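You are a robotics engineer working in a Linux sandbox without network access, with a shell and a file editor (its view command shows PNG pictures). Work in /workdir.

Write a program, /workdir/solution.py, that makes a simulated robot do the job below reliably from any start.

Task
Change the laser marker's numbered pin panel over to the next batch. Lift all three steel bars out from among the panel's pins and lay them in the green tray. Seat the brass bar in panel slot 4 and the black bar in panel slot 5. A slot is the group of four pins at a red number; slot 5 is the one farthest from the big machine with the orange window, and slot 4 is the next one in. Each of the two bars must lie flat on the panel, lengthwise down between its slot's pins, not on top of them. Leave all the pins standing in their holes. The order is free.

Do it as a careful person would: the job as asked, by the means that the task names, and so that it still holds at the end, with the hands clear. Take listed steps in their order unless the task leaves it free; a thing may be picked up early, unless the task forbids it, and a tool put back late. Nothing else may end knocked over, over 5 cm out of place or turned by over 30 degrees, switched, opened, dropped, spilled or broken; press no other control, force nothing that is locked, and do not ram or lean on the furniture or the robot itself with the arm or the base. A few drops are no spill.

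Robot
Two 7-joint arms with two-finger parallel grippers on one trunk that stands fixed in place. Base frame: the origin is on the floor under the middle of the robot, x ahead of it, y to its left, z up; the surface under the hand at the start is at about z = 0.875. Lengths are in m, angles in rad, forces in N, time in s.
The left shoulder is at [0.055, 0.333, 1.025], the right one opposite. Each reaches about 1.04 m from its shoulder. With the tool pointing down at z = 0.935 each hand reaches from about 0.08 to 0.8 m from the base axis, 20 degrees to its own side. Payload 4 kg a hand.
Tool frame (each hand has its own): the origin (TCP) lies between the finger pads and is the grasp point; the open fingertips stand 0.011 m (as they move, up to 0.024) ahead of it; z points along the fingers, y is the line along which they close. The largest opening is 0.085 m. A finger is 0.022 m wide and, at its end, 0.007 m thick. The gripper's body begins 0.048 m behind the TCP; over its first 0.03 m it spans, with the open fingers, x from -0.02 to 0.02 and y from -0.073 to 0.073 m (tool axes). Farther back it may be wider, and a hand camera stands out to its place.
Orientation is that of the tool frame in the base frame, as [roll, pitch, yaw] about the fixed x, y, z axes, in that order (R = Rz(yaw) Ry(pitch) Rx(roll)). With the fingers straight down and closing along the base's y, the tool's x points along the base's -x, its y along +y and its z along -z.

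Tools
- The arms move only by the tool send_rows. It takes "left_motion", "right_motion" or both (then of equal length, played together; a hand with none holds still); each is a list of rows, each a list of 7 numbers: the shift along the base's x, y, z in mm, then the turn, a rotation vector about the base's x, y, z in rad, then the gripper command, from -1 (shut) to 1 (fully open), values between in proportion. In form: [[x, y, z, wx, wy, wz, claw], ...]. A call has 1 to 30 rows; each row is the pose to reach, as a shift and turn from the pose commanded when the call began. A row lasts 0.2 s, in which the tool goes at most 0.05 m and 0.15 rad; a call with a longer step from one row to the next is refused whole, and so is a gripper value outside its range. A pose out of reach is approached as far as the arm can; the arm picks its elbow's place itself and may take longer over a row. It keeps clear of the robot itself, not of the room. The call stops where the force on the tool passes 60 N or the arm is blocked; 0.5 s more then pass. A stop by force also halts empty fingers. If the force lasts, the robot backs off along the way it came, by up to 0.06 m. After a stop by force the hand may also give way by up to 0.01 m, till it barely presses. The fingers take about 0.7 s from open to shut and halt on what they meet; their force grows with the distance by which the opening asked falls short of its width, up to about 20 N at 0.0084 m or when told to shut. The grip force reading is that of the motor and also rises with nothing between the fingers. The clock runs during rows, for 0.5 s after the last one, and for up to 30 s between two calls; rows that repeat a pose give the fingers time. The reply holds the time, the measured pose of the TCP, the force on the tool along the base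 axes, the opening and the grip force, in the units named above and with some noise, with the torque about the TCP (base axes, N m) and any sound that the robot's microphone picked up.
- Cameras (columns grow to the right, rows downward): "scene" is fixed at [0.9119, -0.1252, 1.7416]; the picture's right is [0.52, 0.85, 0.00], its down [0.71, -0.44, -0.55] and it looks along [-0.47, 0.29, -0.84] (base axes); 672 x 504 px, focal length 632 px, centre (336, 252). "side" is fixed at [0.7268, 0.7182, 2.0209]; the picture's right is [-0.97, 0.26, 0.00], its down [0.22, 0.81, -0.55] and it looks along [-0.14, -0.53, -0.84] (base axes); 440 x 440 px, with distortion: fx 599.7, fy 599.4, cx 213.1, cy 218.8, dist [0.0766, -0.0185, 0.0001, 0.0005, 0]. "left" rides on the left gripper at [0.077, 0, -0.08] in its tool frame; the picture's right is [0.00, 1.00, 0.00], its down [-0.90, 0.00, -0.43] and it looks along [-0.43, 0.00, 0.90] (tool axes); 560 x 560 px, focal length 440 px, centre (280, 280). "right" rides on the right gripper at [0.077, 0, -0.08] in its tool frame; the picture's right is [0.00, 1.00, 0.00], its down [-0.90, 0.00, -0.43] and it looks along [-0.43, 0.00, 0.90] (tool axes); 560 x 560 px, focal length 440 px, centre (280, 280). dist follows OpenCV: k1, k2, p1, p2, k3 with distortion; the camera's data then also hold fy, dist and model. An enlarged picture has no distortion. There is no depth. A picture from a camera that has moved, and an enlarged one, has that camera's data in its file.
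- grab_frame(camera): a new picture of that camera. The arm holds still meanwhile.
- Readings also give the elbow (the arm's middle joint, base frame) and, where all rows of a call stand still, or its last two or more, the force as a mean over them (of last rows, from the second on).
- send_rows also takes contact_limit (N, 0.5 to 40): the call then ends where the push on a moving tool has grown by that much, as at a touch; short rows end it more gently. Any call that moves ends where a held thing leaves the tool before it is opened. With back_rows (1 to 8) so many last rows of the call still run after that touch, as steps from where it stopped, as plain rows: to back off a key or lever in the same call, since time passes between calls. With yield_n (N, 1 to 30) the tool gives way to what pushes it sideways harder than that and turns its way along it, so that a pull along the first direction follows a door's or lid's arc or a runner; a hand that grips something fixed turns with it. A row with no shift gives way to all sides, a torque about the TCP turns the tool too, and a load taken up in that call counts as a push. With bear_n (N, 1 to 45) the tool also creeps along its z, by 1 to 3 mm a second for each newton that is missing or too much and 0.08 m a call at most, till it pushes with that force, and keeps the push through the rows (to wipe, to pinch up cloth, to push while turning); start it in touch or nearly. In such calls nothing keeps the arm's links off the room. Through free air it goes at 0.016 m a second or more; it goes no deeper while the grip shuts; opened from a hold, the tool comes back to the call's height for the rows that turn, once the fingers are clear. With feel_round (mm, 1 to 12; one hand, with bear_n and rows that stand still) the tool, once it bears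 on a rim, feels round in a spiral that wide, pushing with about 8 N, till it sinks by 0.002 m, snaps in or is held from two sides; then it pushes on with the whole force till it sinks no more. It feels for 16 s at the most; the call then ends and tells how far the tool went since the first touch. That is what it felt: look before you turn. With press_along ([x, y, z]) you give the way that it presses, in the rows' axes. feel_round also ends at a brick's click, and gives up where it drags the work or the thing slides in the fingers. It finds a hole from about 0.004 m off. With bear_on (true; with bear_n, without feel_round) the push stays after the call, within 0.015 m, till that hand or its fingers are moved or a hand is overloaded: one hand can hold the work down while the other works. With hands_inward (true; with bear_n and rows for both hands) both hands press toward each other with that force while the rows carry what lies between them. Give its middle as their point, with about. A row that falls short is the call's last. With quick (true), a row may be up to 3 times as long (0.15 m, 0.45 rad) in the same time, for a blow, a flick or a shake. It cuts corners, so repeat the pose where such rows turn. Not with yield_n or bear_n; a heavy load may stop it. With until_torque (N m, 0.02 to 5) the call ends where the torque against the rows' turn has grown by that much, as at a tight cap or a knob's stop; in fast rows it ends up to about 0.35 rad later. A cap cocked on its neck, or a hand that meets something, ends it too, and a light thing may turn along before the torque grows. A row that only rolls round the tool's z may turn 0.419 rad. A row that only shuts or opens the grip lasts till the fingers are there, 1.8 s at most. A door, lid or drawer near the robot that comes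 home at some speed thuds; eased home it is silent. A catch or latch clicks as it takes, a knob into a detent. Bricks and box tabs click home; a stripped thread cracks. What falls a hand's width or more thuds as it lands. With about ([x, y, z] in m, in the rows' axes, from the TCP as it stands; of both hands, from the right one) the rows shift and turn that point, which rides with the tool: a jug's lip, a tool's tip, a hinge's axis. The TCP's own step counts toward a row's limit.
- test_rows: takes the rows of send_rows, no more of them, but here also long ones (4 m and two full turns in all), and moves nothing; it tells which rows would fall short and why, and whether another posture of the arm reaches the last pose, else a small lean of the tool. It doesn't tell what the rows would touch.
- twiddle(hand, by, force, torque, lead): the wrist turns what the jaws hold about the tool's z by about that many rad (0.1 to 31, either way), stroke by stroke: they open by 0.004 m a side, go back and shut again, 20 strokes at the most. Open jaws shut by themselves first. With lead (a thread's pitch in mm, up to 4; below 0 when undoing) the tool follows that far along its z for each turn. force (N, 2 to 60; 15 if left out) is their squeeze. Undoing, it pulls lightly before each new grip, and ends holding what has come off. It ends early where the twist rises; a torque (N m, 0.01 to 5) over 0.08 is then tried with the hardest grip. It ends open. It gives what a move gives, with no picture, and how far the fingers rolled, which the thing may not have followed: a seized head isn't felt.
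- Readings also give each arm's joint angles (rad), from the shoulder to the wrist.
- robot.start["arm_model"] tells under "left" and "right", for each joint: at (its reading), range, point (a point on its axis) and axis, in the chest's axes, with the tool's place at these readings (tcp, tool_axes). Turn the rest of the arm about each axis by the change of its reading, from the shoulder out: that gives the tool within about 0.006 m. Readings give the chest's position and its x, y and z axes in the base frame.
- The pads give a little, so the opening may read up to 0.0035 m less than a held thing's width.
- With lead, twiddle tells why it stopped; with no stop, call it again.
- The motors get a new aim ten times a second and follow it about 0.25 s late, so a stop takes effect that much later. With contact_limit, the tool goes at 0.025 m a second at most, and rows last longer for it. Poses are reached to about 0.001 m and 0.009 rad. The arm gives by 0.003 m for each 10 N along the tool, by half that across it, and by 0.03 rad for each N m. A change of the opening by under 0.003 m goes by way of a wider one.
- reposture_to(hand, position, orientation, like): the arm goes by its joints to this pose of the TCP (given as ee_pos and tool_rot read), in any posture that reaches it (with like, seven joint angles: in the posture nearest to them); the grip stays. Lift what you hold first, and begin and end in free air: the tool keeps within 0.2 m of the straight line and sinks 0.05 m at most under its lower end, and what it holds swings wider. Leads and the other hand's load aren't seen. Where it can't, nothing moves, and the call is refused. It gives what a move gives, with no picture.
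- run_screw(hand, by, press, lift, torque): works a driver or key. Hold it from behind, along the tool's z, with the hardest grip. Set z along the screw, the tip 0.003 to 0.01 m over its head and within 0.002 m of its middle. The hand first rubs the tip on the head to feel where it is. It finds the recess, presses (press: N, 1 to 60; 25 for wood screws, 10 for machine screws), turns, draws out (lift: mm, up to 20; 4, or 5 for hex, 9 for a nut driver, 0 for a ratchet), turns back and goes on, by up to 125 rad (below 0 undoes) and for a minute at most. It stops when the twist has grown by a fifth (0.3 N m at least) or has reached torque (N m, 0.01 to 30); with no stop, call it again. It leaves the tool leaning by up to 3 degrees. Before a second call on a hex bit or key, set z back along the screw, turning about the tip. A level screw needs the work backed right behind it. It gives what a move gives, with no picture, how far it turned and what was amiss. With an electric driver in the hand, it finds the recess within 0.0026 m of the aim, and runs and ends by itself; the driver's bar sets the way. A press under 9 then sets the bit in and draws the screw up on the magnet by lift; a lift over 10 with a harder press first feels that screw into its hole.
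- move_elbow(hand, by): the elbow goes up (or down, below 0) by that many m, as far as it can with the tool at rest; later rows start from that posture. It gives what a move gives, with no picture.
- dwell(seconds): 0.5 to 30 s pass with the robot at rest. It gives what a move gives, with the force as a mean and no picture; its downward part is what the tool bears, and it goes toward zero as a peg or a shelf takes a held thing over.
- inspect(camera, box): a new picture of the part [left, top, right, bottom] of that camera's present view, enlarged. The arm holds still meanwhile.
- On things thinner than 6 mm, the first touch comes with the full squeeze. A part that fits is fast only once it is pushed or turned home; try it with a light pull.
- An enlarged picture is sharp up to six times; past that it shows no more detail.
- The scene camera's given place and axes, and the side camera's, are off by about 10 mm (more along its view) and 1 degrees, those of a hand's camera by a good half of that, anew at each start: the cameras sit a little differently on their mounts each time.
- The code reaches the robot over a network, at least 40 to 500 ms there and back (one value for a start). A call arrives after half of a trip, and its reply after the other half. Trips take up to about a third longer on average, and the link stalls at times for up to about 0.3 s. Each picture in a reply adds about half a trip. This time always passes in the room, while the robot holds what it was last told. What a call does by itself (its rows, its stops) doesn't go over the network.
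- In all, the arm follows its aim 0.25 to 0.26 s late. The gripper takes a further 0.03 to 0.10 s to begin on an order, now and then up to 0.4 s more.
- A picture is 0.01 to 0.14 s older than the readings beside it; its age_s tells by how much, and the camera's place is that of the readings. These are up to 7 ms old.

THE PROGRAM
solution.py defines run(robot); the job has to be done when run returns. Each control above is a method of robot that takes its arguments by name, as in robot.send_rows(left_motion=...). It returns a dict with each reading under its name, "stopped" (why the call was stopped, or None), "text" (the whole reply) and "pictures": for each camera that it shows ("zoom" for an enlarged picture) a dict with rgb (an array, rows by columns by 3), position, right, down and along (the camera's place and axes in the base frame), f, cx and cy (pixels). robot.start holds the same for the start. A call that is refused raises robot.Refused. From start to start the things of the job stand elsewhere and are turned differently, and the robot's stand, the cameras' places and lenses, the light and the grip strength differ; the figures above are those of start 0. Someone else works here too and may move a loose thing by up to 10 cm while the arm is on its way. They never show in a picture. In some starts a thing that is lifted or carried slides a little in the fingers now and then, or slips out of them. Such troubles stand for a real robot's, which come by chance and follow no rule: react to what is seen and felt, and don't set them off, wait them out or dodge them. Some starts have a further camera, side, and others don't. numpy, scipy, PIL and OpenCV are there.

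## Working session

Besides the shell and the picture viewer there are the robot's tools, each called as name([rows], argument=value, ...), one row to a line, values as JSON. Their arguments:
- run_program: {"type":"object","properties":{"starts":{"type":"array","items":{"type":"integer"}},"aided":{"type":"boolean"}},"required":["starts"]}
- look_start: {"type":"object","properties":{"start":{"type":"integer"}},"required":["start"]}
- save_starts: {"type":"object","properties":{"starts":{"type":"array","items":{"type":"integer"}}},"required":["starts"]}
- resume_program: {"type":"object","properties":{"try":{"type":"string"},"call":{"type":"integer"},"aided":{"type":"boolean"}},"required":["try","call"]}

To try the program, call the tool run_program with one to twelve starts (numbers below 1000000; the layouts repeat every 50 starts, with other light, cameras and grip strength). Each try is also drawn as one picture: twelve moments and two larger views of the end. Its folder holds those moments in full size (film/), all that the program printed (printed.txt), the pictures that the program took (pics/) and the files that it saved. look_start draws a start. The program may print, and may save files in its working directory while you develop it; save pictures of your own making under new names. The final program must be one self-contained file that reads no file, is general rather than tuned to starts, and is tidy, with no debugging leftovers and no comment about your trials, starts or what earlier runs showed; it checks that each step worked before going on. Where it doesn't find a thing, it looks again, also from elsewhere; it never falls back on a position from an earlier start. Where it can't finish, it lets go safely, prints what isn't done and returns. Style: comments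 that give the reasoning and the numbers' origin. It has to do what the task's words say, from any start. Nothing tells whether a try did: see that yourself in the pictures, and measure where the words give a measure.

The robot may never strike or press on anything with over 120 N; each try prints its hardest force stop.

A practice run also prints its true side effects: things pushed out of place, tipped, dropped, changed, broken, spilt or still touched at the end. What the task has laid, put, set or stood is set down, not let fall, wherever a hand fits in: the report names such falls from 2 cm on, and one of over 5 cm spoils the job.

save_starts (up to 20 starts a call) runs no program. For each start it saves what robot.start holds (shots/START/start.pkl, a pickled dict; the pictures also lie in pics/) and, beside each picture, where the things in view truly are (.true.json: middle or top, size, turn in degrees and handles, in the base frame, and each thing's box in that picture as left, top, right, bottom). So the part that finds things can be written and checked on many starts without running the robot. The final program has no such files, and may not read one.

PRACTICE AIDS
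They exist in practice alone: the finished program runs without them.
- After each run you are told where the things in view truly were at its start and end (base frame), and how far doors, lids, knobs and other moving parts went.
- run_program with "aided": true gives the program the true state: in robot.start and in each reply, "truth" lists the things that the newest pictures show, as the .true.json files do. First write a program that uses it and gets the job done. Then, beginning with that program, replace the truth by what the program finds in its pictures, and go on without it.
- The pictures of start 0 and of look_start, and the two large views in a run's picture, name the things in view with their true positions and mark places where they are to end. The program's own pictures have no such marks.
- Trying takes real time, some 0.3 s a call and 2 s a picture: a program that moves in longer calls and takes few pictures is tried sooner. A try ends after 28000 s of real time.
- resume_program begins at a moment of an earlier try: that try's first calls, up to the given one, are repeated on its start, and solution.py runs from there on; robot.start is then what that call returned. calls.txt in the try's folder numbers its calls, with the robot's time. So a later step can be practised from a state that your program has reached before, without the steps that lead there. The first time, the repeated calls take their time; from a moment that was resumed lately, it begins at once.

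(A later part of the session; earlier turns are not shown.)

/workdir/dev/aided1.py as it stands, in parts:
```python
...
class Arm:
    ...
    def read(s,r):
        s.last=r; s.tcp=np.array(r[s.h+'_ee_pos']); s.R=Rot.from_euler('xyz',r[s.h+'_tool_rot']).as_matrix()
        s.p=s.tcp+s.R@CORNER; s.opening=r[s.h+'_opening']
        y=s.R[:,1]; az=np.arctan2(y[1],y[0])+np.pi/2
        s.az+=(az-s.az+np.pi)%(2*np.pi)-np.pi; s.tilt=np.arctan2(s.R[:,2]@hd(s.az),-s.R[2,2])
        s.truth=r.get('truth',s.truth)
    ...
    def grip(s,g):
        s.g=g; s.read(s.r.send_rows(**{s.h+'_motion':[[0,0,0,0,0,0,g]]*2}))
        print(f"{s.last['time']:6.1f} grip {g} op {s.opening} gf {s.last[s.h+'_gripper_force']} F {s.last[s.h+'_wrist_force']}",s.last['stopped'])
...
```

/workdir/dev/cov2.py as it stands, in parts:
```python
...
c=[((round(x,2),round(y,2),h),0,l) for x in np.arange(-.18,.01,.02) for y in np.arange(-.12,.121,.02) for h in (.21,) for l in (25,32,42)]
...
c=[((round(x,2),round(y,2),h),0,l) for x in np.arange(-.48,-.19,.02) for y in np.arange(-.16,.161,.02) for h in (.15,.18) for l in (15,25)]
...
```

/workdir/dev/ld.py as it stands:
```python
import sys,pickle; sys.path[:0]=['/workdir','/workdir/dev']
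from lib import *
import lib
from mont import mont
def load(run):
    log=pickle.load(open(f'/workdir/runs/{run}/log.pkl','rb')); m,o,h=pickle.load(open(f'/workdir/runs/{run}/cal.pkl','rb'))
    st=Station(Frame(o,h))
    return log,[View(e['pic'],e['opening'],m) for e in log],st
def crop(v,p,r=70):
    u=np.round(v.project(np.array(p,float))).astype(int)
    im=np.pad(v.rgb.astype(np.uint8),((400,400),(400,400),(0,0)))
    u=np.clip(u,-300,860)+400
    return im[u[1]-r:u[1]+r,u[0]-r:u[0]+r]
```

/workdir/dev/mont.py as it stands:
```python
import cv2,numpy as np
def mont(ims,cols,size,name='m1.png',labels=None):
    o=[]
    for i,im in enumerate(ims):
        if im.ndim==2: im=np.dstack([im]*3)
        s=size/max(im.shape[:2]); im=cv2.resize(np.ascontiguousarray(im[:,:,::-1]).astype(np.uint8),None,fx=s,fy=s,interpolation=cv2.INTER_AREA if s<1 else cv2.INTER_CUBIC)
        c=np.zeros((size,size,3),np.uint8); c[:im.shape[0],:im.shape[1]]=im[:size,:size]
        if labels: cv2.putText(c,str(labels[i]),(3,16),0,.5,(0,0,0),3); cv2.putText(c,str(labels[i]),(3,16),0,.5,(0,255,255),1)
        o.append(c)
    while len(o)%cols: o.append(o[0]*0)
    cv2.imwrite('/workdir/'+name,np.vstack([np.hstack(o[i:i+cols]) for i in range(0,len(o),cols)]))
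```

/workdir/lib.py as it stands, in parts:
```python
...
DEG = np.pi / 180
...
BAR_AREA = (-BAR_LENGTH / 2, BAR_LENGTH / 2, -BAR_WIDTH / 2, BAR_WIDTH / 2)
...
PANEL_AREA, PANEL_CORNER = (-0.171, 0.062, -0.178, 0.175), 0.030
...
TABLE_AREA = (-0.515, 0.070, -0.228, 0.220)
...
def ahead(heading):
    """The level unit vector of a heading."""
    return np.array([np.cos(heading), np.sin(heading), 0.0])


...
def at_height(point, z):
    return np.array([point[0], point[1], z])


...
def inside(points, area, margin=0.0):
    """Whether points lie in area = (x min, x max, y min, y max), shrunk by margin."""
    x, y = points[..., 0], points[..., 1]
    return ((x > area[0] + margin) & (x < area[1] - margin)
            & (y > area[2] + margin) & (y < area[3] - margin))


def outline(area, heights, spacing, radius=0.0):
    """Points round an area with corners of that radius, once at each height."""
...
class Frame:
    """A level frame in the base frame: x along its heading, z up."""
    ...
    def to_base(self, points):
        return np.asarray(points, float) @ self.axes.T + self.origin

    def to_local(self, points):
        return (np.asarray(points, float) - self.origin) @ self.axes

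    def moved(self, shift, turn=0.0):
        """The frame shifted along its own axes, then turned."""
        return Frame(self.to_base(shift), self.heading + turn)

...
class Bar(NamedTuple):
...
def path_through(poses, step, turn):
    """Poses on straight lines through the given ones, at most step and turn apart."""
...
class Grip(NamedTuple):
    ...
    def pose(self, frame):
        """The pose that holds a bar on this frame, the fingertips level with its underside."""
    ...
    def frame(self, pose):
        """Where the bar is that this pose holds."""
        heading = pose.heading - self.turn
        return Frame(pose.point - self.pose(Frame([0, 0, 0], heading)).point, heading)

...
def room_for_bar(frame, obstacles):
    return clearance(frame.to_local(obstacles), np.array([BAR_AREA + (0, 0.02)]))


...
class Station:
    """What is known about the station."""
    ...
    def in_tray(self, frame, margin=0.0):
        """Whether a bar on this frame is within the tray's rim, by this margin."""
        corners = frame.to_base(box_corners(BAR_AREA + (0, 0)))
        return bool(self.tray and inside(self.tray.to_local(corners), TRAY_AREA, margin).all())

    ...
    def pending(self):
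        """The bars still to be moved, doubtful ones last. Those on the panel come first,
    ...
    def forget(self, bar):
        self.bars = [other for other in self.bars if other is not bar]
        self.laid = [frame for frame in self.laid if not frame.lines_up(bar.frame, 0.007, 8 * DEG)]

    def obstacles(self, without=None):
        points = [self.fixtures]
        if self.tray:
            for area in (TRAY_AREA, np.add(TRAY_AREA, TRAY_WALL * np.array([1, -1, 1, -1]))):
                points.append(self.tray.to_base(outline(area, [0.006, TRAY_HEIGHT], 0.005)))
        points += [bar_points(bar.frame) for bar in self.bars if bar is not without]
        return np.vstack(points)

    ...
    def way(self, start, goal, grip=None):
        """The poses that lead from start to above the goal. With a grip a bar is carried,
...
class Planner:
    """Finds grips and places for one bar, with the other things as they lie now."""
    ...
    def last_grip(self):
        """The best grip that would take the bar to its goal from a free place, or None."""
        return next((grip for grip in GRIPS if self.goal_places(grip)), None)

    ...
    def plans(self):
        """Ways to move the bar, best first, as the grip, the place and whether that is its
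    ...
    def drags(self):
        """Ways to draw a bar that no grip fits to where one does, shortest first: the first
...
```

```bash
cd /workdir; grep -E "^# (survey|choose_plan|draw_free|measure_bar.*None|.*RAISED)|held thing" runs/022_start59/trace.txt | cut -c1-420; cd dev; cat c4.py; python c4.py 022_start59 "[0.396,-0.045,0.889]" 40 60
```

```text
# survey tray F([0.3523, -0.0783, 0.875],184.5)[blackF([0.5452, -0.0218, 0.877],45.0)r0.91 steelF([0.7372, 0.1599, 0.962],45.0)r0.84 brassF([0.473, 0.0479, 0.877],45.0)r0.83 steelF([0.788, 0.1092, 0.962],45.0)r0.80 steelF([0.6887, 0.2139, 0.962],45.0)r0.60] pending 5 -> None
# choose_plan [steelF([0.7372, 0.1599, 0.962],45.0)r0.84] -> [G(t0 a0 l46 o0.028) F([0.3971, -0.0748, 0.88],469.5) True]
30 84.9 send24 [0.7374, 0.1596, 0.9763] h44.9 l46.3 op0.0 g19.1 F[-0.5, -0.4, -0.5] j[0.7, 0.8, 0.4, 1.1, -0.9, 0.6, 0.8] stopped in row 1 (right hand): the held thing left the tool; the commanded pose is now the measured one
# survey tray F([0.3523, -0.0783, 0.875],184.5)[blackF([0.5451, -0.022, 0.877],45.0)r0.92 brassF([0.4736, 0.0468, 0.877],45.0)r0.82 steelF([0.7882, 0.1091, 0.962],45.0)r0.78 steelF([0.689, 0.2135, 0.962],45.0)r0.75 steelF([0.7387, 0.1607, 0.962],221.0)r0.57] pending 5 -> None
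# choose_plan [steelF([0.7882, 0.1091, 0.962],45.0)r0.78] -> [G(t0 a0 l46 o0.028) F([0.3971, -0.0748, 0.88],469.5) True]
# choose_plan [steelF([0.689, 0.2135, 0.962],45.0)r0.75] -> [G(t0 a0 l46 o0.028) F([0.3523, -0.0783, 0.88],484.5) True]
63 172.5 send24 [0.6902, 0.2134, 0.9768] h45.1 l46.2 op0.0 g19.4 F[-0.9, 0.2, -0.3] j[1.0, 0.8, 0.6, 1.1, -0.9, 0.6, 0.7] stopped in row 1 (right hand): the held thing left the tool; the commanded pose is now the measured one
# survey tray F([0.3523, -0.0783, 0.875],184.5)[steelF([0.3964, -0.074, 0.88],109.0)r0.93 blackF([0.5448, -0.0214, 0.877],45.0)r0.91 brassF([0.4725, 0.0472, 0.877],45.0)r0.81 steelF([0.7386, 0.1602, 0.962],221.0)r0.64 steelF([0.6911, 0.2132, 0.962],45.0)r0.61] pending 4 -> None
# choose_plan [steelF([0.7386, 0.1602, 0.962],221.0)r0.64] -> [G(t180 a0 l46 o0.028) F([0.3523, -0.0783, 0.88],304.5) True]
# choose_plan [steelF([0.6911, 0.2132, 0.962],45.0)r0.61] -> [G(t0 a0 l46 o0.028) F([0.3074, -0.0819, 0.88],484.5) True]
# survey tray F([0.3523, -0.0783, 0.875],184.5)[steelF([0.3958, -0.0738, 0.88],109.0)r0.93 steelF([0.3494, -0.0775, 0.88],125.0)r0.91 blackF([0.5448, -0.0224, 0.877],45.0)r0.90 brassF([0.4734, 0.0465, 0.877],45.0)r0.85 steelF([0.5109, 0.0323, 0.877],89.0)r0.62] pending 3 -> None
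# choose_plan [steelF([0.5109, 0.0323, 0.877],89.0)r0.62] -> [G(t0 a0 l46 o0.028) F([0.3074, -0.0819, 0.88],484.5) True]
120 341.3 send12 [0.3244, -0.0735, 0.9096] h121.1 l45.6 op0.0 g18.0 F[0.4, 0.4, 0.1] j[2.4, -1.0, 1.7, 2.0, 0.3, 0.9, 1.4] stopped in row 11 (right hand): the held thing left the tool; the commanded pose is now the measured one
# survey tray F([0.3537, -0.0797, 0.875],184.5)[steelF([0.3499, -0.0772, 0.88],125.0)r0.91 blackF([0.5451, -0.0222, 0.877],45.0)r0.91 brassF([0.4734, 0.0475, 0.877],45.0)r0.89 steelF([0.3922, -0.0754, 0.88],113.0)r0.80 steelF([0.3952, -0.0472, 0.877],117.0)r0.56] pending 3 -> None
# choose_plan [steelF([0.3952, -0.0472, 0.877],117.0)r0.56] -> None
# choose_plan [blackF([0.5451, -0.0222, 0.877],45.0)r0.91] -> [G(t0 a0 l46 o0.028) F([0.6363, 0.2613, 0.962],45.0) True]
# choose_plan [steelF([0.3952, -0.0472, 0.877],117.0)r0.56] -> None
# choose_plan [brassF([0.4734, 0.0475, 0.877],45.0)r0.89] -> [G(t0 a0 l46 o0.028) F([0.6869, 0.2107, 0.962],45.0) True]
# choose_plan [steelF([0.3952, -0.0472, 0.877],117.0)r0.56] -> None
# survey tray F([0.3537, -0.0797, 0.875],184.5)[steelF([0.3496, -0.0776, 0.88],125.0)r0.91 blackF([0.6373, 0.262, 0.962],45.0)r0.85 steelF([0.3925, -0.0752, 0.88],113.0)r0.83 brassF([0.6863, 0.2116, 0.962],45.0)r0.73 steelF([0.3953, -0.0468, 0.877],117.0)r0.54] pending 1 -> None
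# choose_plan [steelF([0.3953, -0.0468, 0.877],117.0)r0.54] -> None
# draw_free [steelF([0.3953, -0.0468, 0.877],117.0)r0.54] -> False
# survey tray F([0.3537, -0.0797, 0.875],184.5)[steelF([0.3499, -0.0786, 0.88],125.0)r0.92 blackF([0.6373, 0.2615, 0.962],45.0)r0.87 steelF([0.3931, -0.0754, 0.88],113.0)r0.80 brassF([0.6867, 0.2094, 0.962],45.0)r0.77 steelF([0.3948, -0.0475, 0.877],113.0)r0.59 steelF([0.7043, 0.1121, 0.962],45.0)r0.31] pending 2 -> None
# choose_plan [steelF([0.3948, -0.0475, 0.877],113.0)r0.59] -> None
# choose_plan [steelF([0.7043, 0.1121, 0.962],45.0)r0.31] -> [G(t0 a0 l46 o0.028) F([0.3088, -0.0833, 0.88],484.5) True]
# measure_bar [V F([0.7043, 0.1121, 0.962],45.0)] -> None
# pick RAISED Setback('the bar or the tray is no longer where it was')
# survey tray F([0.3537, -0.0797, 0.875],184.5)[steelF([0.3494, -0.0772, 0.88],125.0)r0.91 blackF([0.6372, 0.2618, 0.962],45.0)r0.86 steelF([0.3927, -0.0767, 0.88],113.0)r0.79 brassF([0.686, 0.2102, 0.962],45.0)r0.77 steelF([0.3924, -0.0486, 0.877],121.0)r0.58 blackF([0.6487, -0.2487, 0.877],45.0)r0.33] pending 1 -> None
# choose_plan [steelF([0.3924, -0.0486, 0.877],121.0)r0.58] -> None
# draw_free [steelF([0.3924, -0.0486, 0.877],121.0)r0.58] -> False
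# survey tray F([0.3537, -0.0797, 0.875],184.5)[steelF([0.3501, -0.0777, 0.88],125.0)r0.92 brassF([0.6863, 0.2111, 0.962],45.0)r0.84 blackF([0.6372, 0.2616, 0.962],45.0)r0.84 steelF([0.3934, -0.0764, 0.88],113.0)r0.84 steelF([0.3954, -0.0479, 0.877],117.0)r0.55 blackF([0.65, -0.2481, 0.877],45.0)r0.36 blackF([0.699, -0.1995, 0.877],45.0)r0.33 steelF([0.6354, 0.2756, 0.962],45.0)r0.31] pending 2 -> None
# choose_plan [steelF([0.3954, -0.0479, 0.877],117.0)r0.55] -> None
# choose_plan [steelF([0.6354, 0.2756, 0.962],45.0)r0.31] -> None
# draw_free [steelF([0.3954, -0.0479, 0.877],117.0)r0.55] -> False
# draw_free [steelF([0.6354, 0.2756, 0.962],45.0)r0.31] -> False
from ld import *
import sys
run,p=sys.argv[1],eval(sys.argv[2])
log,views,st=load(run)
ims=[];lab=[]
first=int(sys.argv[3])
for k,(e,v) in enumerate(zip(log,views)):
    if k<first or not v.shows(np.array([p]))[0]: continue
    pl=st.panel.to_local(v.place)
    ims.append(crop(v,p,100)); lab.append(f"{k} {pl.round(2).tolist()}")
    if len(ims)==int(sys.argv[4]): break
mont(ims,5,300,labels=lab)
```

View /workdir/m1.png

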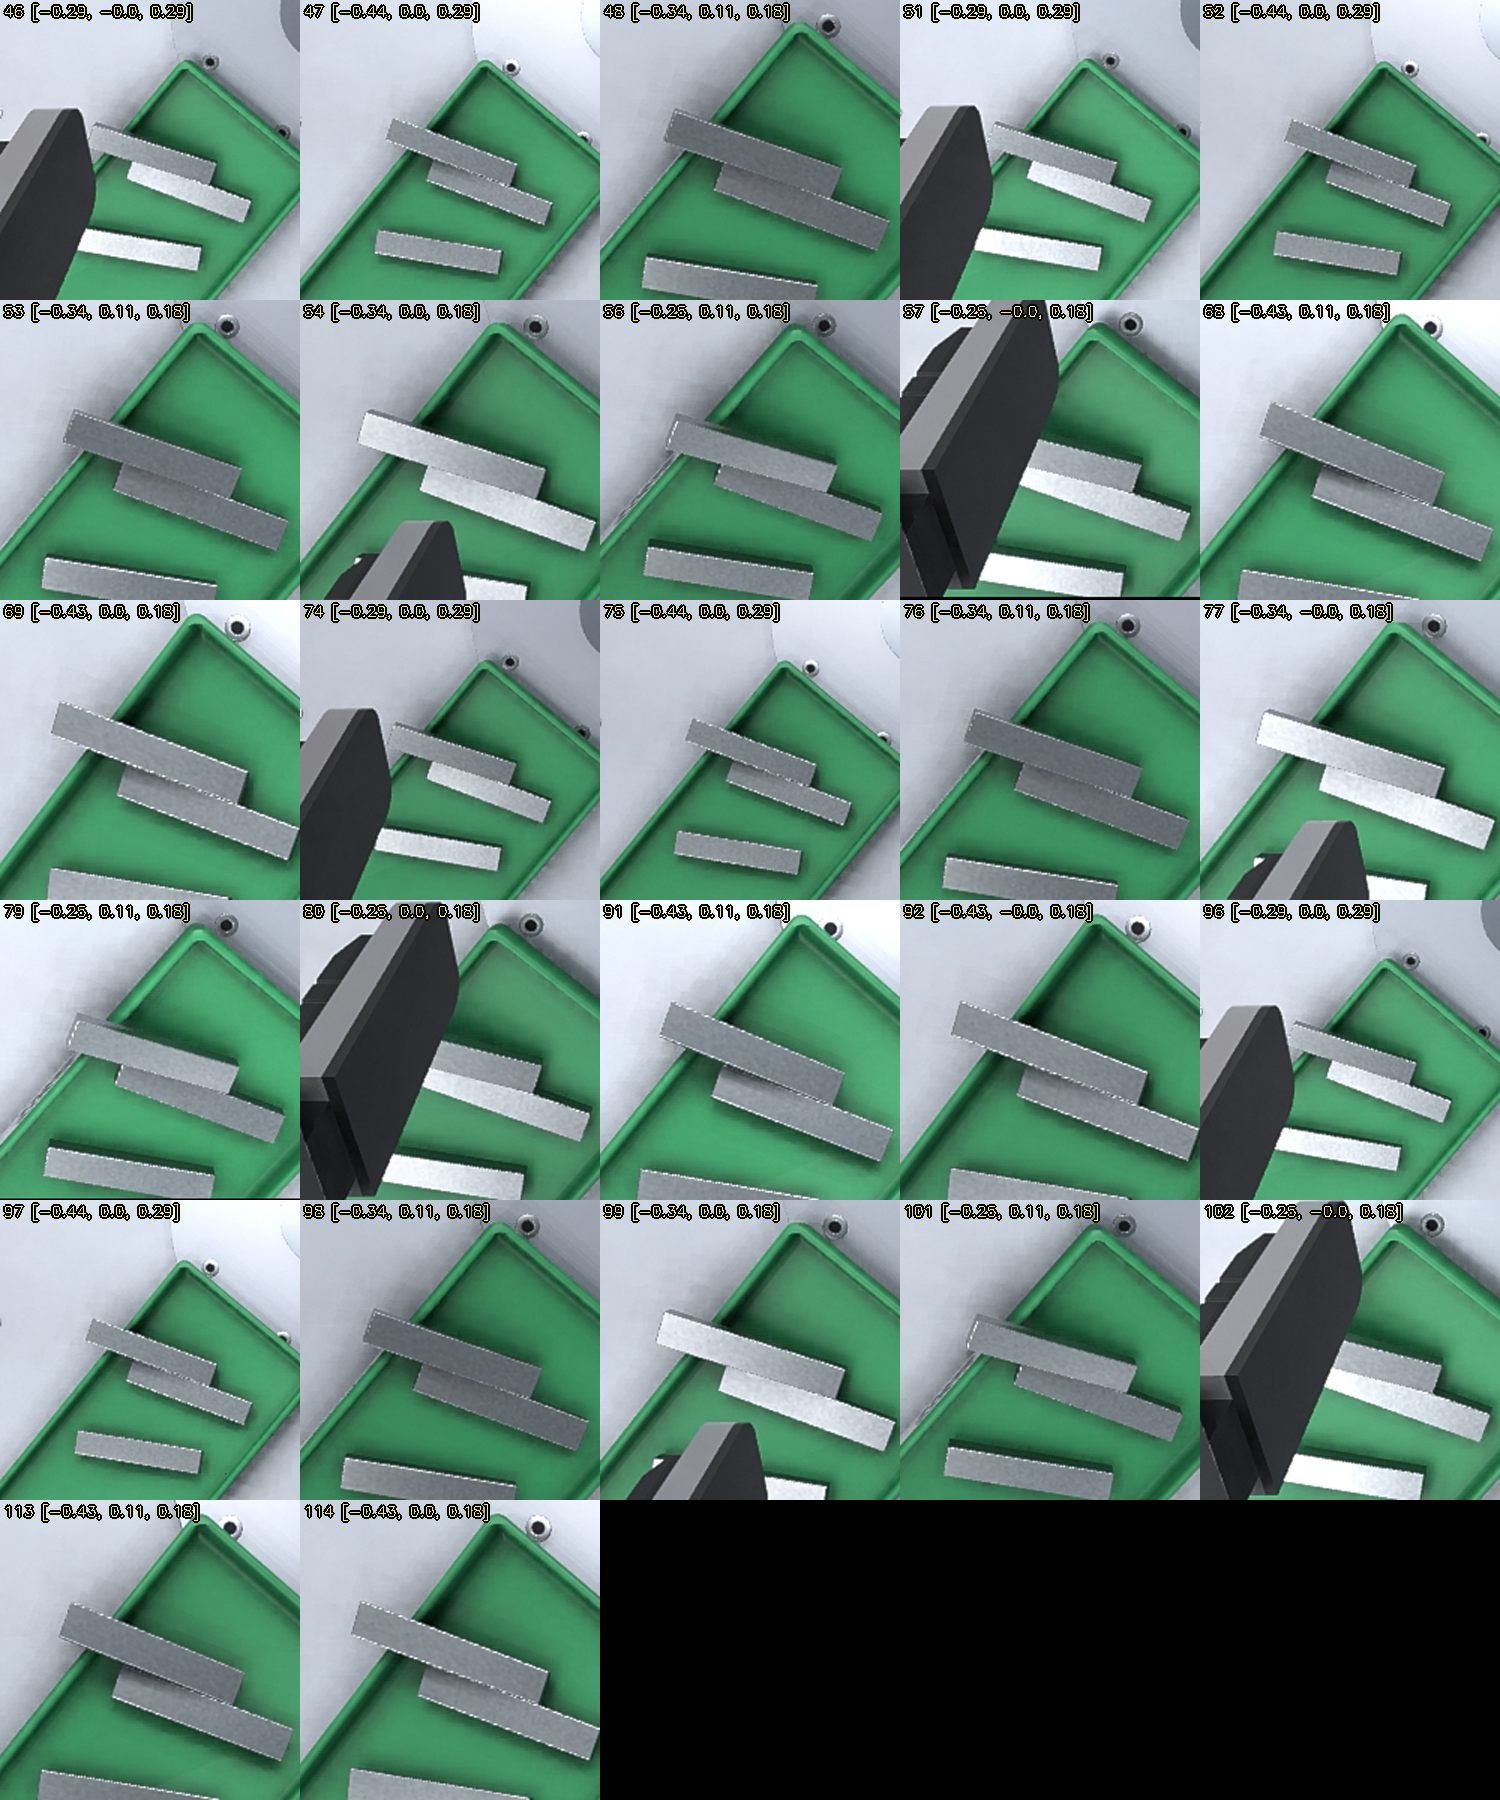

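```bash
cd /workdir && cat dev/hook.py dev/inject.py; grep -l "draw_free.*True" runs/*/trace.txt
```

```text
# ---- development only: put the first steel bars in awkward spots, to practise drawing them free
_lay = Job.lay_in_tray
_count = [0]


def _lay2(job, place):
    st, grip = job.station, job.held[1]
    _count[0] += 1
    if _count[0] > 2:
        return _lay(job, place)
    if _count[0] == 1:
        spots = [st.tray.moved([x, s * y, 0.015], s * a * DEG + t) for y, a in ((0.037, 0), (0.034, 15)) for x in (0.02, -0.02) for s in (1, -1) for t in (0, np.pi)]
        if int(job.robot.start['right_ee_pos'][1] * 1e4) % 2: spots = spots[8:] + spots[:8]
    else:
        spots = [st.panel.moved([-0.047, y, 0.012], a * DEG) for a in (-55, 55, -45, 45) for y in (0.07, 0.10)]
    for spot in spots:
        pose = grip.pose(spot)
        if in_range(pose) and job.arm.can_reach(*st.way(job.arm.pose, pose, grip), pose):
            job.travel(pose.shifted(0.02 * UP)); job.arm.move(pose, step=0.005); job.let_go()
            job.arm.move(pose.shifted(0.02 * UP), step=0.005)
            note('PLANTED', _fmt(spot))
            if _count[0] == 2: raise Setback('planted')
            return
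    _lay(job, place)


Job.lay_in_tray = _lay2


# ---- development only: open the fingers by chance during a carry, to practise the recovery
_rng = None
_state = dict(held=None, at=None, rows=0, drops=0)
P_DROP, MAX_DROPS, SEED, CHEAT = 0.6, 5, 2, False


def INJECT(s, f, k):
    global _rng
    if _rng is None:
        _rng = np.random.default_rng([SEED, int(abs(s.start['right_ee_pos'][1]) * 1e4), int(s.start['pictures']['scene']['position'][0] * 1e4)])
    job = JOB[0]
    rows = k.get('right_motion')
    if not job.held or rows is None or rows[-1][6] > -0.99:
        return f(**k)
    if _state['held'] is not job.held:
        _state.update(held=job.held, rows=0, at=int(_rng.uniform(2, 46)) if _rng.random() < P_DROP and _state['drops'] < MAX_DROPS else None)
    n = _state['rows']; _state['rows'] += len(rows)
    if _state['at'] is None or _state['at'] >= n + len(rows):
        return f(**k)
    j = max(_state['at'] - n - 1, 0); _state['at'] = None; _state['drops'] += 1
    claw = 2 * (s.last['right_opening'] + 0.006) / WIDEST - 1
    k = dict(k); k['right_motion'] = [list(r) for r in rows[:j]] + [list(r[:6]) + [claw] for r in (rows[j:j + 3] + [rows[-1]] * 3)[:3]]
    f(**k)
    r = dict(f(right_motion=[[0, 0, 0, 0, 0, 0, -1]] * 2))
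    r['stopped'] = 'injected: the held thing left the tool'
    R = Rotation.from_euler('xyz', r['right_tool_rot']).as_matrix()
    note('DROP', job.held[0].kind, 'at', np.round(job.station.panel.to_local(r['right_ee_pos'] + R @ CORNER), 3).tolist())
    return r


def _true_bars(first):
    out = []
    for e in SPY.log[first:]:
        for t in (e['truth'].get('things', []) if isinstance(e['truth'], dict) else e['truth'] or []):
            if t['name'].endswith(' bar') and not any(np.linalg.norm(np.subtract(t['centre'], o['centre'])) < 0.003 for o in out):
                out.append(t)
    return out


_survey = Job.survey


def _survey2(job):
    first = len(SPY.log)
    _survey(job)
    st = job.station
    for t in _true_bars(first):
        c = np.array(t['centre']); kind = t['name'].split()[0]
        hit = [b for b in st.bars if level_distance(b.frame.origin, c) < 0.008 and abs(b.frame.origin[2] - c[2]) < 0.03]
        loc = st.panel.to_local(c)
        if not hit or not st.is_done(hit[0]):
            note('TRUE', kind, np.round(loc, 3).tolist(), 'yaw', t['yaw'] - 135, 'tilt', t['tilt'], t['foot_top_z'], _fmt(hit[0].rating) if hit else 'MISS', f'pics {first}-{len(SPY.log)}')
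        if not hit and CHEAT and not job.held and c[2] > 0.87 and abs(t['tilt'] - 90) > 45:
            z = st.panel.origin[2] if c[2] > 0.95 else st.table.origin[2] + 0.002
            st.bars.append(Bar(kind, Frame(at_height(c, z), (t['yaw'] - 90) * DEG), 0.0))


Job.survey = _survey2
_measure = measure_bar


def measure_bar(view, expected, masked=True):
    r = _measure(view, expected, masked)
    if r is None and CHEAT and masked:
        for t in _true_bars(len(SPY.log) - 1):
            if level_distance(t['centre'], expected.origin) < 0.008:
                note('HOVERMISS', f'pic {len(SPY.log) - 1}')
                return Frame(at_height(t['centre'], expected.origin[2]), expected.heading + wrap((t['yaw'] - 90) * DEG - expected.heading, np.pi))
    return r
runs/015_start8/trace.txt
```

```bash
cd /workdir/dev && cat cov3.py; sed -n 1,30p cov2.py; python -c "
import pickle;c=pickle.load(open('cases.pkl','rb'));print(len(c),c[0] if isinstance(c,list) else list(c.items())[0])"
```

```text
src=open('cov2.py').read().split('PR=[probes')[0]; exec(src)
def ev(views,PR,d):
    cur=sum(vis(v,PR,d,27).astype(int) for v in views); return len(views),(cur>0).mean().round(2),(cur>1).mean().round(2)
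PR=[probes(s.panel,PANEL_AREA) for s in sts]
for rows in (((-0.14,25),(-0.08,30),(-0.02,42)),((-0.14,25),(-0.05,36)),((-0.13,25),(-0.04,40)),((-0.15,25),(-0.09,28),(-0.03,40))):
  for ys in ((-.1,0,.1),(-.09,.08)):
    print(rows,ys,ev(PANEL_VIEWS[:2]+[((x,y,.21),0,l) for x,l in rows for y in ys],PR,.26))
PR=[probes(s.table,FREE_TABLE) for s in sts]
for xs in ((-.24,-.33,-.42),(-.25,-.34,-.43),(-.25,-.40)):
  for ys in ((-.11,.1),(-.13,0,.12)):
    for l in (15,20,25): print(xs,ys,l,ev(TABLE_VIEWS[:2]+[((x,y,.18),0,l) for x in xs for y in ys],PR,.31))
from cov import *
sts=[Station(Frame(o,45*DEG)) for o in ([.737,.161,.962],[.808,.161,.962],[.737,.232,.962])]
def probes(floor,area):
    F=[floor.moved([x,y,.006],h*DEG) for x in np.arange(area[0]+.025,area[1]-.02,.02) for y in np.arange(area[2]+.025,area[3]-.02,.025) for h in range(0,180,45)]
    return np.array([f.origin for f in F]),np.array([f.to_base([[a,b,0] for a in (-.042,-.02,0,.02,.042) for b in (-.008,.008)]) for f in F])
def vis(vp,PR,maxd,maxa):
    o=[]
    for st,(C,P) in zip(sts,PR):
        v,_=fake(st,vp); d=v.place-C
        o.append((np.linalg.norm(d,axis=1)<maxd)&(np.hypot(d[:,0],d[:,1])<np.tan(maxa*DEG)*d[:,2])&v.shows(P.reshape(-1,3)).reshape(len(C),-1).all(1))
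    return np.concatenate(o)
def opt(fixed,cands,PR,n,maxd,maxa):
    base=sum(vis(v,PR,maxd,maxa).astype(int) for v in fixed); M=np.array([vis(c,PR,maxd,maxa) for c in cands]).astype(np.int8)
    val=np.array([0,1,1.4,1.5]+[1.5]*20); ch=[]
    for it in range(n*4):
        if len(ch)==n: ch.pop(0)
        cur=base+M[ch].sum(0); ch.append(int(val[cur+M].sum(1).argmax()))
    cur=base+M[ch].sum(0); print(n,(cur>0).mean().round(2),(cur>1).mean().round(2),[cands[c] for c in ch])
PR=[probes(s.panel,PANEL_AREA) for s in sts]
c=[((round(x,2),round(y,2),h),0,l) for x in np.arange(-.18,.01,.02) for y in np.arange(-.12,.121,.02) for h in (.21,) for l in (25,32,42)]
cur=sum(vis(v,PR,.26,27).astype(int) for v in PANEL_VIEWS); print((cur>0).mean(),(cur>1).mean())
for n in (5,6,7): opt(PANEL_VIEWS[:2],c,PR,n,.26,27)
PR=[probes(s.table,FREE_TABLE) for s in sts]
c=[((round(x,2),round(y,2),h),0,l) for x in np.arange(-.48,-.19,.02) for y in np.arange(-.16,.161,.02) for h in (.15,.18) for l in (15,25)]
cur=sum(vis(v,PR,.31,27).astype(int) for v in TABLE_VIEWS); print((cur>0).mean(),(cur>1).mean())
for n in (5,6,7): opt(TABLE_VIEWS[:2],c,PR,n,.31,27)
38 ('1.4', {'pic': {'position': array([0.6037, 0.0239, 1.2621]), 'right': array([ 0.7087, -0.7055, -0.0027]), 'down': array([-0.6772, -0.6792, -0.2828]), 'along': array([ 0.1978,  0.2022, -0.9592]), 'f': 440.3, 'cx': 280.0, 'cy': 280.0, 'age_s': 0.014, 'rgb': array([[[ 80,  22,  18],
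        [ 80,  23,  19],
        [ 78,  22,  18],
        ...,
        [137, 146, 142],
        [139, 147, 143],
        [140, 147, 144]],

       [[ 83,  23,  19],
        [ 82,  23,  19],
        [ 83,  25,  19],
        ...,
        [138, 147, 143],
        [139, 147, 143],
        [139, 147, 143]],

       [[ 89,  28,  23],
        [ 88,  28,  23],
        [ 88,  28,  23],
        ...,
        [138, 147, 143],
        [139, 147, 143],
        [139, 147, 142]],

       ...,

       [[ 62,  58,  55],
        [ 63,  60,  56],
        [ 62,  59,  56],
        ...,
        [ 30,  28,  28],
        [ 30,  30,  28],
        [ 29,  29,  27]],

       [[ 63,  60,  57],
        [ 63,  59,  56],
        [ 62,  59,  56],
        ...,
        [ 31,  29,  29],
        [ 31,  30,  29],
        [ 30,  29,  28]],

       [[ 64,  60,  57],
        [ 63,  60,  57],
        [ 65,  61,  59],
        ...,
        [ 31,  29,  29],
        [ 30,  29,  28],
        [ 30,  29,  28]]], shape=(560, 560, 3), dtype=uint8)}, 'truth': [{'name': 'steel bar', 'centre': [0.69, 0.215, 0.965], 'size': [0.013, 0.07, 0.006], 'yaw': 135.0, 'tilt': 0, 'foot_top_z': [0.962, 0.968]}, {'name': 'done tray', 'top': [0.468, -0.12, 0.881], 'size': [0.182, 0.092], 'yaw': -150.0}, {'name': 'brass bar', 'centre': [0.474, 0.049, 0.878], 'size': [0.013, 0.07, 0.006], 'yaw': 135.0, 'tilt': 0, 'foot_top_z': [0.875, 0.881]}, {'name': 'panel slot 4', 'top': [0.687, 0.212, 0.962], 'size': [0.015, 0.078], 'yaw': 135.0}, {'name': 'black aluminium bar', 'centre': [0.563, -0.014, 0.88], 'size': [0.013, 0.07, 0.006], 'yaw': 15.0, 'tilt': 0, 'foot_top_z': [0.877, 0.883]}, {'name': 'panel slot 5', 'top': [0.636, 0.262, 0.962], 'size': [0.015, 0.078], 'yaw': 135.0}, {'name': 'steel bar', 'centre': [0.737, 0.161, 0.965], 'size': [0.013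, 0.07, 0.006], 'yaw': 135.0, 'tilt': 0, 'foot_top_z': [0.962, 0.968]}, {'name': 'steel bar', 'centre': [0.788, 0.111, 0.965], 'size': [0.013, 0.07, 0.006], 'yaw': 135.0, 'tilt': 0, 'foot_top_z': [0.962, 0.968]}, {'name': 'locating pin', 'centre': [0.727, 0.135, 0.963], 'size': [0.006, 0.006, 0.017], 'yaw': 135.0, 'tilt': 0, 'foot_top_z': [0.954, 0.971]}, {'name': 'locating pin', 'centre': [0.711, 0.15, 0.963], 'size': [0.006, 0.006, 0.017], 'yaw': 135.0, 'tilt': 0, 'foot_top_z': [0.954, 0.971]}, {'name': 'locating pin', 'centre': [0.762, 0.1, 0.963], 'size': [0.006, 0.006, 0.017], 'yaw': 135.0, 'tilt': 0, 'foot_top_z': [0.954, 0.971]}, {'name': 'locating pin', 'centre': [0.676, 0.186, 0.963], 'size': [0.006, 0.006, 0.017], 'yaw': 135.0, 'tilt': 0, 'foot_top_z': [0.954, 0.971]}, {'name': 'locating pin', 'centre': [0.777, 0.085, 0.963], 'size': [0.006, 0.006, 0.017], 'yaw': 135.0, 'tilt': 0, 'foot_top_z': [0.954, 0.971]}, {'name': 'locating pin', 'centre': [0.661, 0.201, 0.963], 'size': [0.006, 0.006, 0.017], 'yaw': 135.0, 'tilt': 0, 'foot_top_z': [0.954, 0.971]}, {'name': 'gauge lever', 'centre': [0.321, 0.788, 1.07], 'handles': [[0.314, 0.795, 1.07]], 'moves': 'turns', 'axis': [0.71, 0.71, 0.0], 'pivot': [0.368, 0.741, 1.07], 'now': -0.0, 'shut_open': [0.0, 30.0]}, {'name': 'locating pin', 'centre': [0.813, 0.049, 0.963], 'size': [0.006, 0.006, 0.017], 'yaw': 135.0, 'tilt': 0, 'foot_top_z': [0.954, 0.971]}], 'opening': 0.0854, 'n': 12, 'time': 23.0, 'tcp': [0.6012, 0.0204, 1.1517], 'rot': [-3.138, -0.733, 0.785]}, array([-0.00591824, -0.00051762, -0.00019203,  0.00250713,  0.00103813,
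        0.00259916]), <lib.Frame object at 0x7f772278bcb0>, 'P', [('steel', array([0.69 , 0.215, 0.965]), 3.9269908169872414, 0), ('brass', array([0.474, 0.049, 0.878]), 3.9269908169872414, 0), ('black', array([ 0.563, -0.014,  0.88 ]), 1.8325957145940461, 0), ('steel', array([0.737, 0.161, 0.965]), 3.9269908169872414, 0), ('steel', array([0.788, 0.111, 0.965]), 3.9269908169872414, 0)])
```

```bash
cd /workdir/dev && cat > mc.py <<'E'
"""mc.py PATCH: drop bars along their ways and count how often the planner has nothing"""
from ld import *
import glob,re,collections,os
from multiprocessing import Pool
if len(sys.argv)>1 and sys.argv[1]!='-': exec(open(sys.argv[1]).read(),lib.__dict__)
LAY={}
for f in sorted(glob.glob('/workdir/runs/0[12]*/trace.txt')):
    run=f.split('/')[-2]
    l=[l for l in open(f) if l.startswith('# survey')]
    if not l or not os.path.exists(f'/workdir/runs/{run}/cal.pkl'): continue
    m,o,h=pickle.load(open(f'/workdir/runs/{run}/cal.pkl','rb'))
    t=re.match(r'# survey tray F\((\[[^\]]*\]),([-0-9.]*)\)',l[0])
    B=re.findall(r'(steel|brass|black)F\((\[[^\]]*\]),([-0-9.]*)\)',l[0])
    if t and len(B)==5: LAY[int(run.split('start')[1])%50]=(o,h,eval(t[1]),float(t[2])*DEG,[(k,eval(c),float(a)*DEG) for k,c,a in B])
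def one(n):
    o,h,t,a,B=LAY[n]; rng=np.random.default_rng(n); out=[]
    st=lib.Station(Frame(o,h)); st.tray=Frame(t,a); st.bars=[Bar(k,Frame(c,a),.8) for k,c,a in B]
    for _ in range(5):
        bar=st.pending()[0]; grip,place,_=next(lib.Planner(st,bar).plans())
        s,e=grip.pose(bar.frame),grip.pose(place)
        path=path_through([s]+st.way(s,e,grip)+[e],.03,.12)
        st.forget(bar)
        for k in rng.integers(len(path),size=int(os.environ.get('N',6))):
            f=grip.frame(path[k]); f=f.moved(np.r_[rng.normal(0,.012,2),0],rng.normal(0,20*DEG))
            loc=st.panel.to_local(f.origin)
            top=inside(loc,PANEL_AREA)
            if not top and loc[0]>PANEL_AREA[0]-.04:
                if not inside(loc,TABLE_AREA): continue
                while room_for_bar(Frame(at_height(f.origin,st.table.origin[2]),f.heading),st.fixtures)<.001: f=Frame(f.origin-.003*ahead(h),f.heading)
            f=Frame(at_height(f.origin,o[2] if top else st.table.origin[2]+(.005 if st.in_tray(f) else .002)),f.heading)
            b=Bar(bar.kind,f,.8); st.bars.append(b); p=lib.Planner(st,b)
            where='panel' if top else 'tray' if st.in_tray(f,-.04) else 'table'
            res='plan' if next(p.plans(),None) else 'drag' if next(p.drags(),None) else 'blocked' if p.last_grip() is None else 'none'
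            out.append((n,where,res,round(float(room_for_bar(f,p.obstacles)),4),(f.origin,f.heading),[(x.kind,x.frame.origin,x.frame.heading) for x in st.bars])); st.bars.pop()
        st.bars.append(bar._replace(frame=place)); st.laid.append(place)
    return out
if __name__=='__main__':
    with Pool(2) as p: R=sum(p.map(one,sorted(LAY),1),[])
    pickle.dump((LAY,R),open('mc.pkl','wb'))
    print(len(LAY),len(R)); 
    for k,v in sorted(collections.Counter((r[1],r[2],r[3]>0) for r in R).items()): print(k,v)
E
time python mc.py -
```

```text
Still running in the background as job /tmp/bash_jobs.1000/f86cfbff1be0 (pid 7787).
```

```bash
cat /tmp/bash_jobs.1000/f86cfbff1be0/std*; cd /workdir/dev; cat > mcv.py <<'E'
from ld import *
LAY,R=pickle.load(open('mc.pkl','rb'))
ims=[];lab=[]
for r in [r for r in R if r[2] in sys.argv[1:]][:35]:
    o,h,t,a,B=LAY[r[0]]; st=Station(Frame(o,h)); st.tray=Frame(t,a); st.bars=[Bar(k,Frame(c,a),.8) for k,c,a in r[5]]
    f=Frame(*r[4]); im=np.full((220,220,3),255,np.uint8); lv=Frame(f.origin,h)
    def px(p): q=lv.to_local(p); return np.round(np.c_[110-q[:,1]*1300,110-q[:,0]*1300]).astype(np.int32)
    for p in px(st.obstacles(st.bars[-1])): cv2.circle(im,tuple(p.tolist()),1,(0,0,0),-1)
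    cv2.polylines(im,[px(f.to_base(outline(BAR_AREA,[0],.1)))],True,(255,0,0),1); cv2.rectangle(im,(0,0),(219,219),(0,0,255))
    ims.append(im); lab.append(f"{r[0]} {r[1]} {r[2]} {r[3]}")
mont(ims,7,220,labels=lab)
E
python mcv.py none blocked
```

```text
real	10m0.424s
user	16m35.388s
sys	2m20.245s
27 810
('panel', 'drag', False) 1
('panel', 'plan', False) 152
('panel', 'plan', True) 113
('table', 'drag', False) 6
('table', 'none', False) 3
('table', 'plan', False) 42
('table', 'plan', True) 335
('tray', 'drag', False) 22
('tray', 'drag', True) 5
('tray', 'none', False) 26
('tray', 'plan', False) 50
('tray', 'plan', True) 55
```

View /workdir/m1.png

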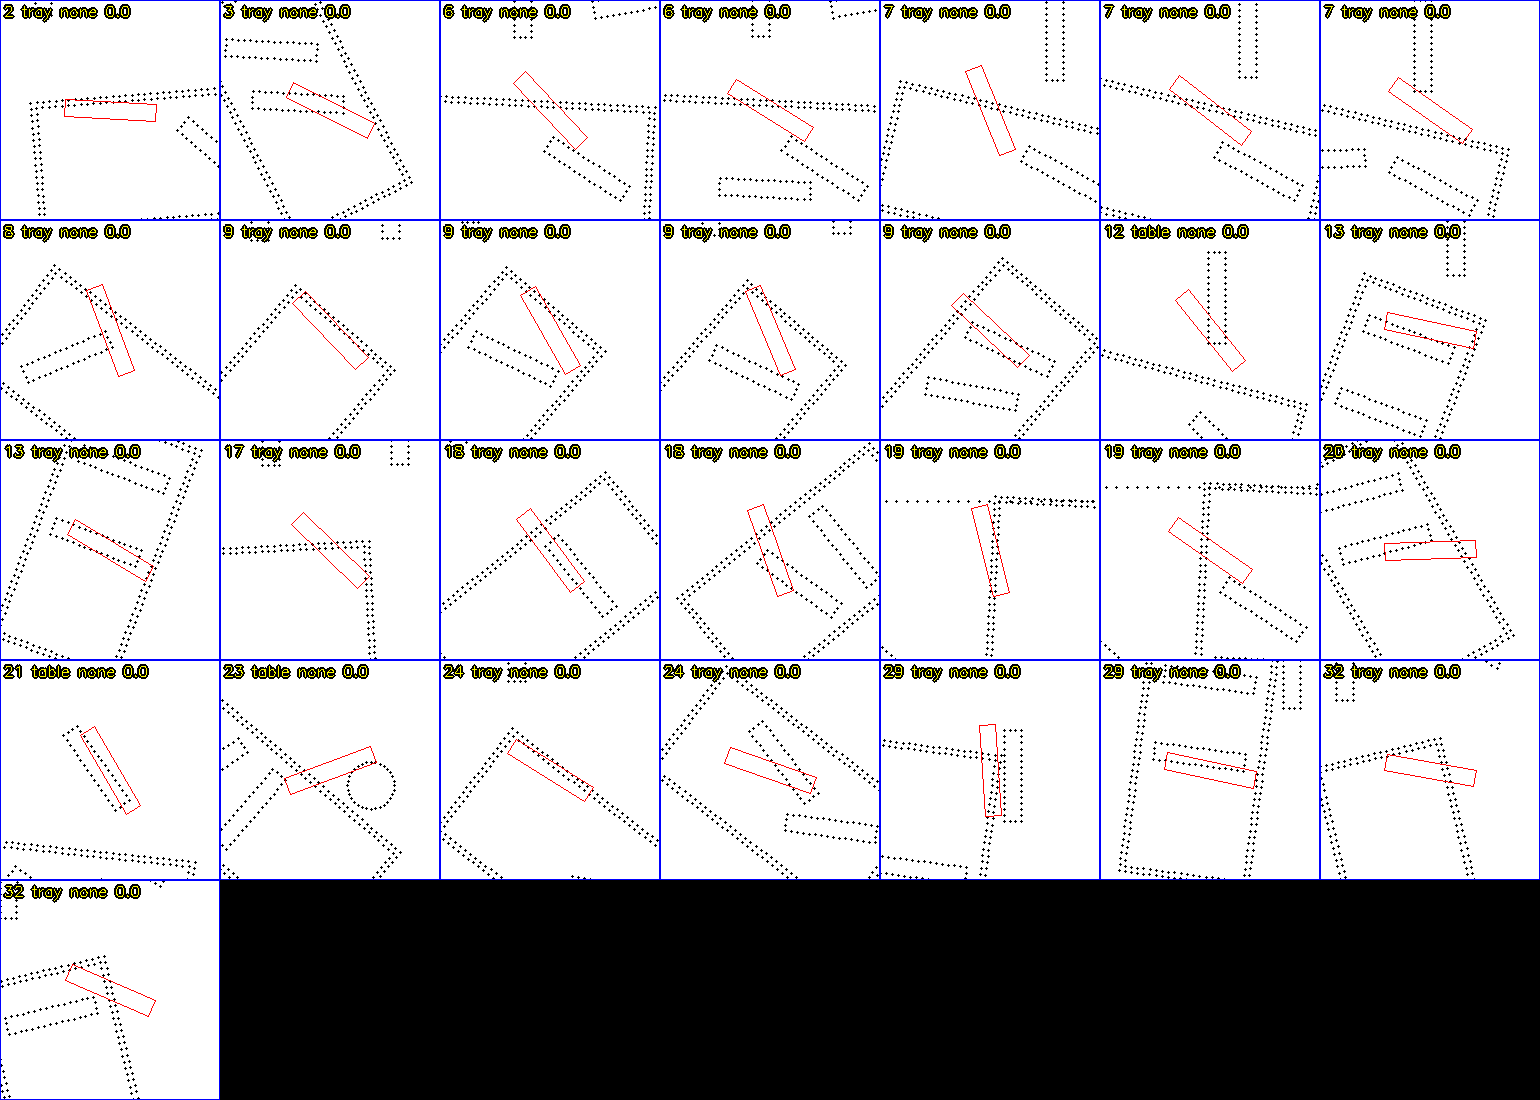

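```bash
cd /workdir && grep -nE "^# (survey|choose_plan|draw_free|PLANTED|.*RAISED)|held thing" runs/015_start8/trace.txt | cut -c1-330; n=$(grep -n "draw_free.*True" runs/015_start8/trace.txt | head -1 | cut -d: -f1); sed -n "$((n-9)),$((n))p" runs/015_start8/trace.txt | cut -c1-260
```

```text
23:# survey tray F([0.4534, -0.1006, 0.8757],97.4)[brassF([0.5101, 0.0832, 0.8777],44.9)r0.50 blackF([0.5977, 0.0322, 0.8777],54.9)r0.45 steelF([0.7252, 0.2499, 0.9627],44.9)r0.42 steelF([0.7733, 0.1961, 0.9627],44.9)r0.41 steelF([0.8234, 0.1459, 0.9627],44.9)r0.41] pending 5 -> None
25:# choose_plan [steelF([0.7252, 0.2499, 0.9627],44.9)r0.42] -> [G(t0 a0 l46 o0.028) F([0.4475, -0.0559, 0.8807],337.4) True]
42:# PLANTED F([0.4141, -0.0855, 0.8907],97.4)
44:# choose_plan [steelF([0.7733, 0.1961, 0.9627],44.9)r0.41] -> [G(t0 a0 l46 o0.028) F([0.4553, -0.1154, 0.8807],127.4) True]
60:# PLANTED F([0.6913, 0.2132, 0.9747],-0.1)
94:# survey tray F([0.4534, -0.1006, 0.8757],97.4)[brassF([0.5094, 0.0839, 0.8777],44.9)r0.55 blackF([0.5992, 0.0322, 0.8777],54.9)r0.49 steelF([0.8234, 0.1459, 0.9627],44.9)r0.39 steelF([0.4124, -0.0878, 0.8807],94.9)r0.36 steelF([0.6913, 0.2118, 0.9627],164.9)r0.29] pending 5 -> None
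96:# choose_plan [steelF([0.8234, 0.1459, 0.9627],44.9)r0.39] -> [G(t0 a0 l46 o0.028) F([0.4553, -0.1154, 0.8807],127.4) True]
118:# choose_plan [steelF([0.6913, 0.2118, 0.9627],164.9)r0.29] -> [G(t-90 a0 l46 o0.078) F([0.6415, -0.0173, 0.8767],89.9) False]
140:# survey RAISED Setback('out of reach')
157:# survey tray F([0.4534, -0.1006, 0.8757],97.4)[brassF([0.5087, 0.0846, 0.8777],44.9)r0.53 steelF([0.4555, -0.1154, 0.8807],124.9)r0.45 blackF([0.5977, 0.0322, 0.8777],54.9)r0.44 steelF([0.6451, -0.0152, 0.8777],89.9)r0.42 steelF([0.4124, -0.0878, 0.8807],94.9)r0.34] pending 4 -> None
159:# choose_plan [steelF([0.6451, -0.0152, 0.8777],89.9)r0.42] -> [G(t0 a0 l46 o0.028) F([0.4475, -0.0559, 0.8807],127.4) True]
192:# survey tray F([0.4534, -0.1006, 0.8757],97.4)[brassF([0.5094, 0.0839, 0.8777],44.9)r0.56 steelF([0.6373, -0.0116, 0.8777],44.9)r0.46 steelF([0.4562, -0.1161, 0.8807],124.9)r0.45 blackF([0.597, 0.0315, 0.8777],54.9)r0.42 steelF([0.4124, -0.0878, 0.8807],94.9)r0.34] pending 4 -> None
194:# choose_plan [steelF([0.6373, -0.0116, 0.8777],44.9)r0.46] -> [G(t0 a0 l46 o0.028) F([0.4475, -0.0559, 0.8807],127.4) True]
215:# choose_plan [steelF([0.4124, -0.0878, 0.8807],94.9)r0.34] -> None
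217:# choose_plan [brassF([0.5094, 0.0839, 0.8777],44.9)r0.56] -> [G(t0 a0 l46 o0.028) F([0.7234, 0.2475, 0.9627],44.9) True]
245:# choose_plan [steelF([0.4124, -0.0878, 0.8807],94.9)r0.34] -> None
247:# choose_plan [blackF([0.597, 0.0315, 0.8777],54.9)r0.42] -> [G(t0 a0 l46 o0.028) F([0.6729, 0.2981, 0.9627],44.9) True]
274:# choose_plan [steelF([0.4124, -0.0878, 0.8807],94.9)r0.34] -> None
291:# survey tray F([0.4534, -0.1006, 0.8757],97.4)[blackF([0.673, 0.298, 0.9627],44.9)r0.49 steelF([0.4485, -0.056, 0.8807],129.9)r0.49 steelF([0.4562, -0.1147, 0.8807],124.9)r0.45 brassF([0.7245, 0.2478, 0.9627],44.9)r0.38 steelF([0.4124, -0.0878, 0.8807],94.9)r0.35] pending 1 -> None
292:# choose_plan [steelF([0.4124, -0.0878, 0.8807],94.9)r0.35] -> None
301:# draw_free [steelF([0.4124, -0.0878, 0.8807],94.9)r0.35] -> True
314:# survey tray F([0.4534, -0.1006, 0.8757],97.4)[blackF([0.6737, 0.2973, 0.9627],44.9)r0.51 steelF([0.4499, -0.056, 0.8807],129.9)r0.49 steelF([0.423, -0.1027, 0.8807],94.9)r0.43 steelF([0.4576, -0.1147, 0.8807],124.9)r0.42 brassF([0.7252, 0.2471, 0.9627],44.9)r0.40] pending 1 -> None
316:# choose_plan [steelF([0.423, -0.1027, 0.8807],94.9)r0.43] -> [G(t-90 a0 l25 o0.078) F([0.5566, -0.1021, 0.8767],134.9) False]
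346:# survey tray F([0.4548, -0.0992, 0.8757],97.4)[blackF([0.6737, 0.2973, 0.9627],44.9)r0.51 steelF([0.4499, -0.056, 0.8807],124.9)r0.48 steelF([0.4569, -0.1154, 0.8807],124.9)r0.45 brassF([0.7252, 0.2471, 0.9627],44.9)r0.44 steelF([0.5538, -0.1035, 0.8777],134.9)r0.34] pending 1 -> None
348:# choose_plan [steelF([0.5538, -0.1035, 0.8777],134.9)r0.34] -> [G(t180 a0.016 l46 o0.028) F([0.4428, -0.1461, 0.8807],292.4) True]
384:# survey tray F([0.4548, -0.0992, 0.8757],97.4)[blackF([0.6737, 0.2973, 0.9627],44.9)r0.54 brassF([0.7252, 0.2471, 0.9627],44.9)r0.47 steelF([0.4499, -0.056, 0.8807],124.9)r0.45 steelF([0.4448, -0.1458, 0.8807],109.9)r0.44 steelF([0.4576, -0.1147, 0.8807],124.9)r0.43] pending 0 -> None
# choose_plan [steelF([0.4124, -0.0878, 0.8807],94.9)r0.35] -> None
218 test every row is in reach
219 735.0 send2 [0.4992, -0.0774, 1.0133] h45.0 l20.0 op0.0 g32.8 F[-0.1, -0.5, -0.5] j[1.0, 0.3, 0.7, 1.7, -0.4, 1.0, 0.7] 
220 739.8 send16 [0.4116, -0.0871, 0.9948] h-34.8 l46.0 op0.0 g33.2 F[0.2, 0.2, -0.3] j[2.0, 0.6, 1.2, 1.8, 0.3, 1.0, -1.6] 
221 742.1 send7 [0.4131, -0.0885, 0.9108] h-35.0 l46.0 op0.0 g32.0 F[-0.2, -0.2, -0.3] j[1.8, 0.7, 0.9, 2.0, 0.4, 0.8, -1.9] 
222 746.3 send18 [0.4116, -0.088, 0.8845] h-35.0 l46.0 op0.0 g32.7 F[-0.2, -0.8, 1.4] j[1.7, 0.7, 0.8, 2.0, 0.5, 0.8, -2.0] stopped in row 16 (right hand): the force on the tool changed by as much as was asked; the commanded pose now 
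# lower [P([0.4124, -0.0878, 0.8867],-35.0,46)] -> -0.0021
223 749.0 send9 [0.4221, -0.1014, 0.8846] h-35.0 l45.9 op0.0 g32.9 F[-0.4, 1.3, 2.8] j[1.7, 0.7, 0.9, 2.0, 0.5, 0.7, -2.0] 
224 751.5 send8 [0.4224, -0.1022, 0.9093] h-35.0 l46.0 op0.0 g33.1 F[1.0, -0.4, -0.5] j[1.7, 0.6, 0.9, 2.0, 0.5, 0.8, -1.9] 
# draw_free [steelF([0.4124, -0.0878, 0.8807],94.9)r0.35] -> True
```

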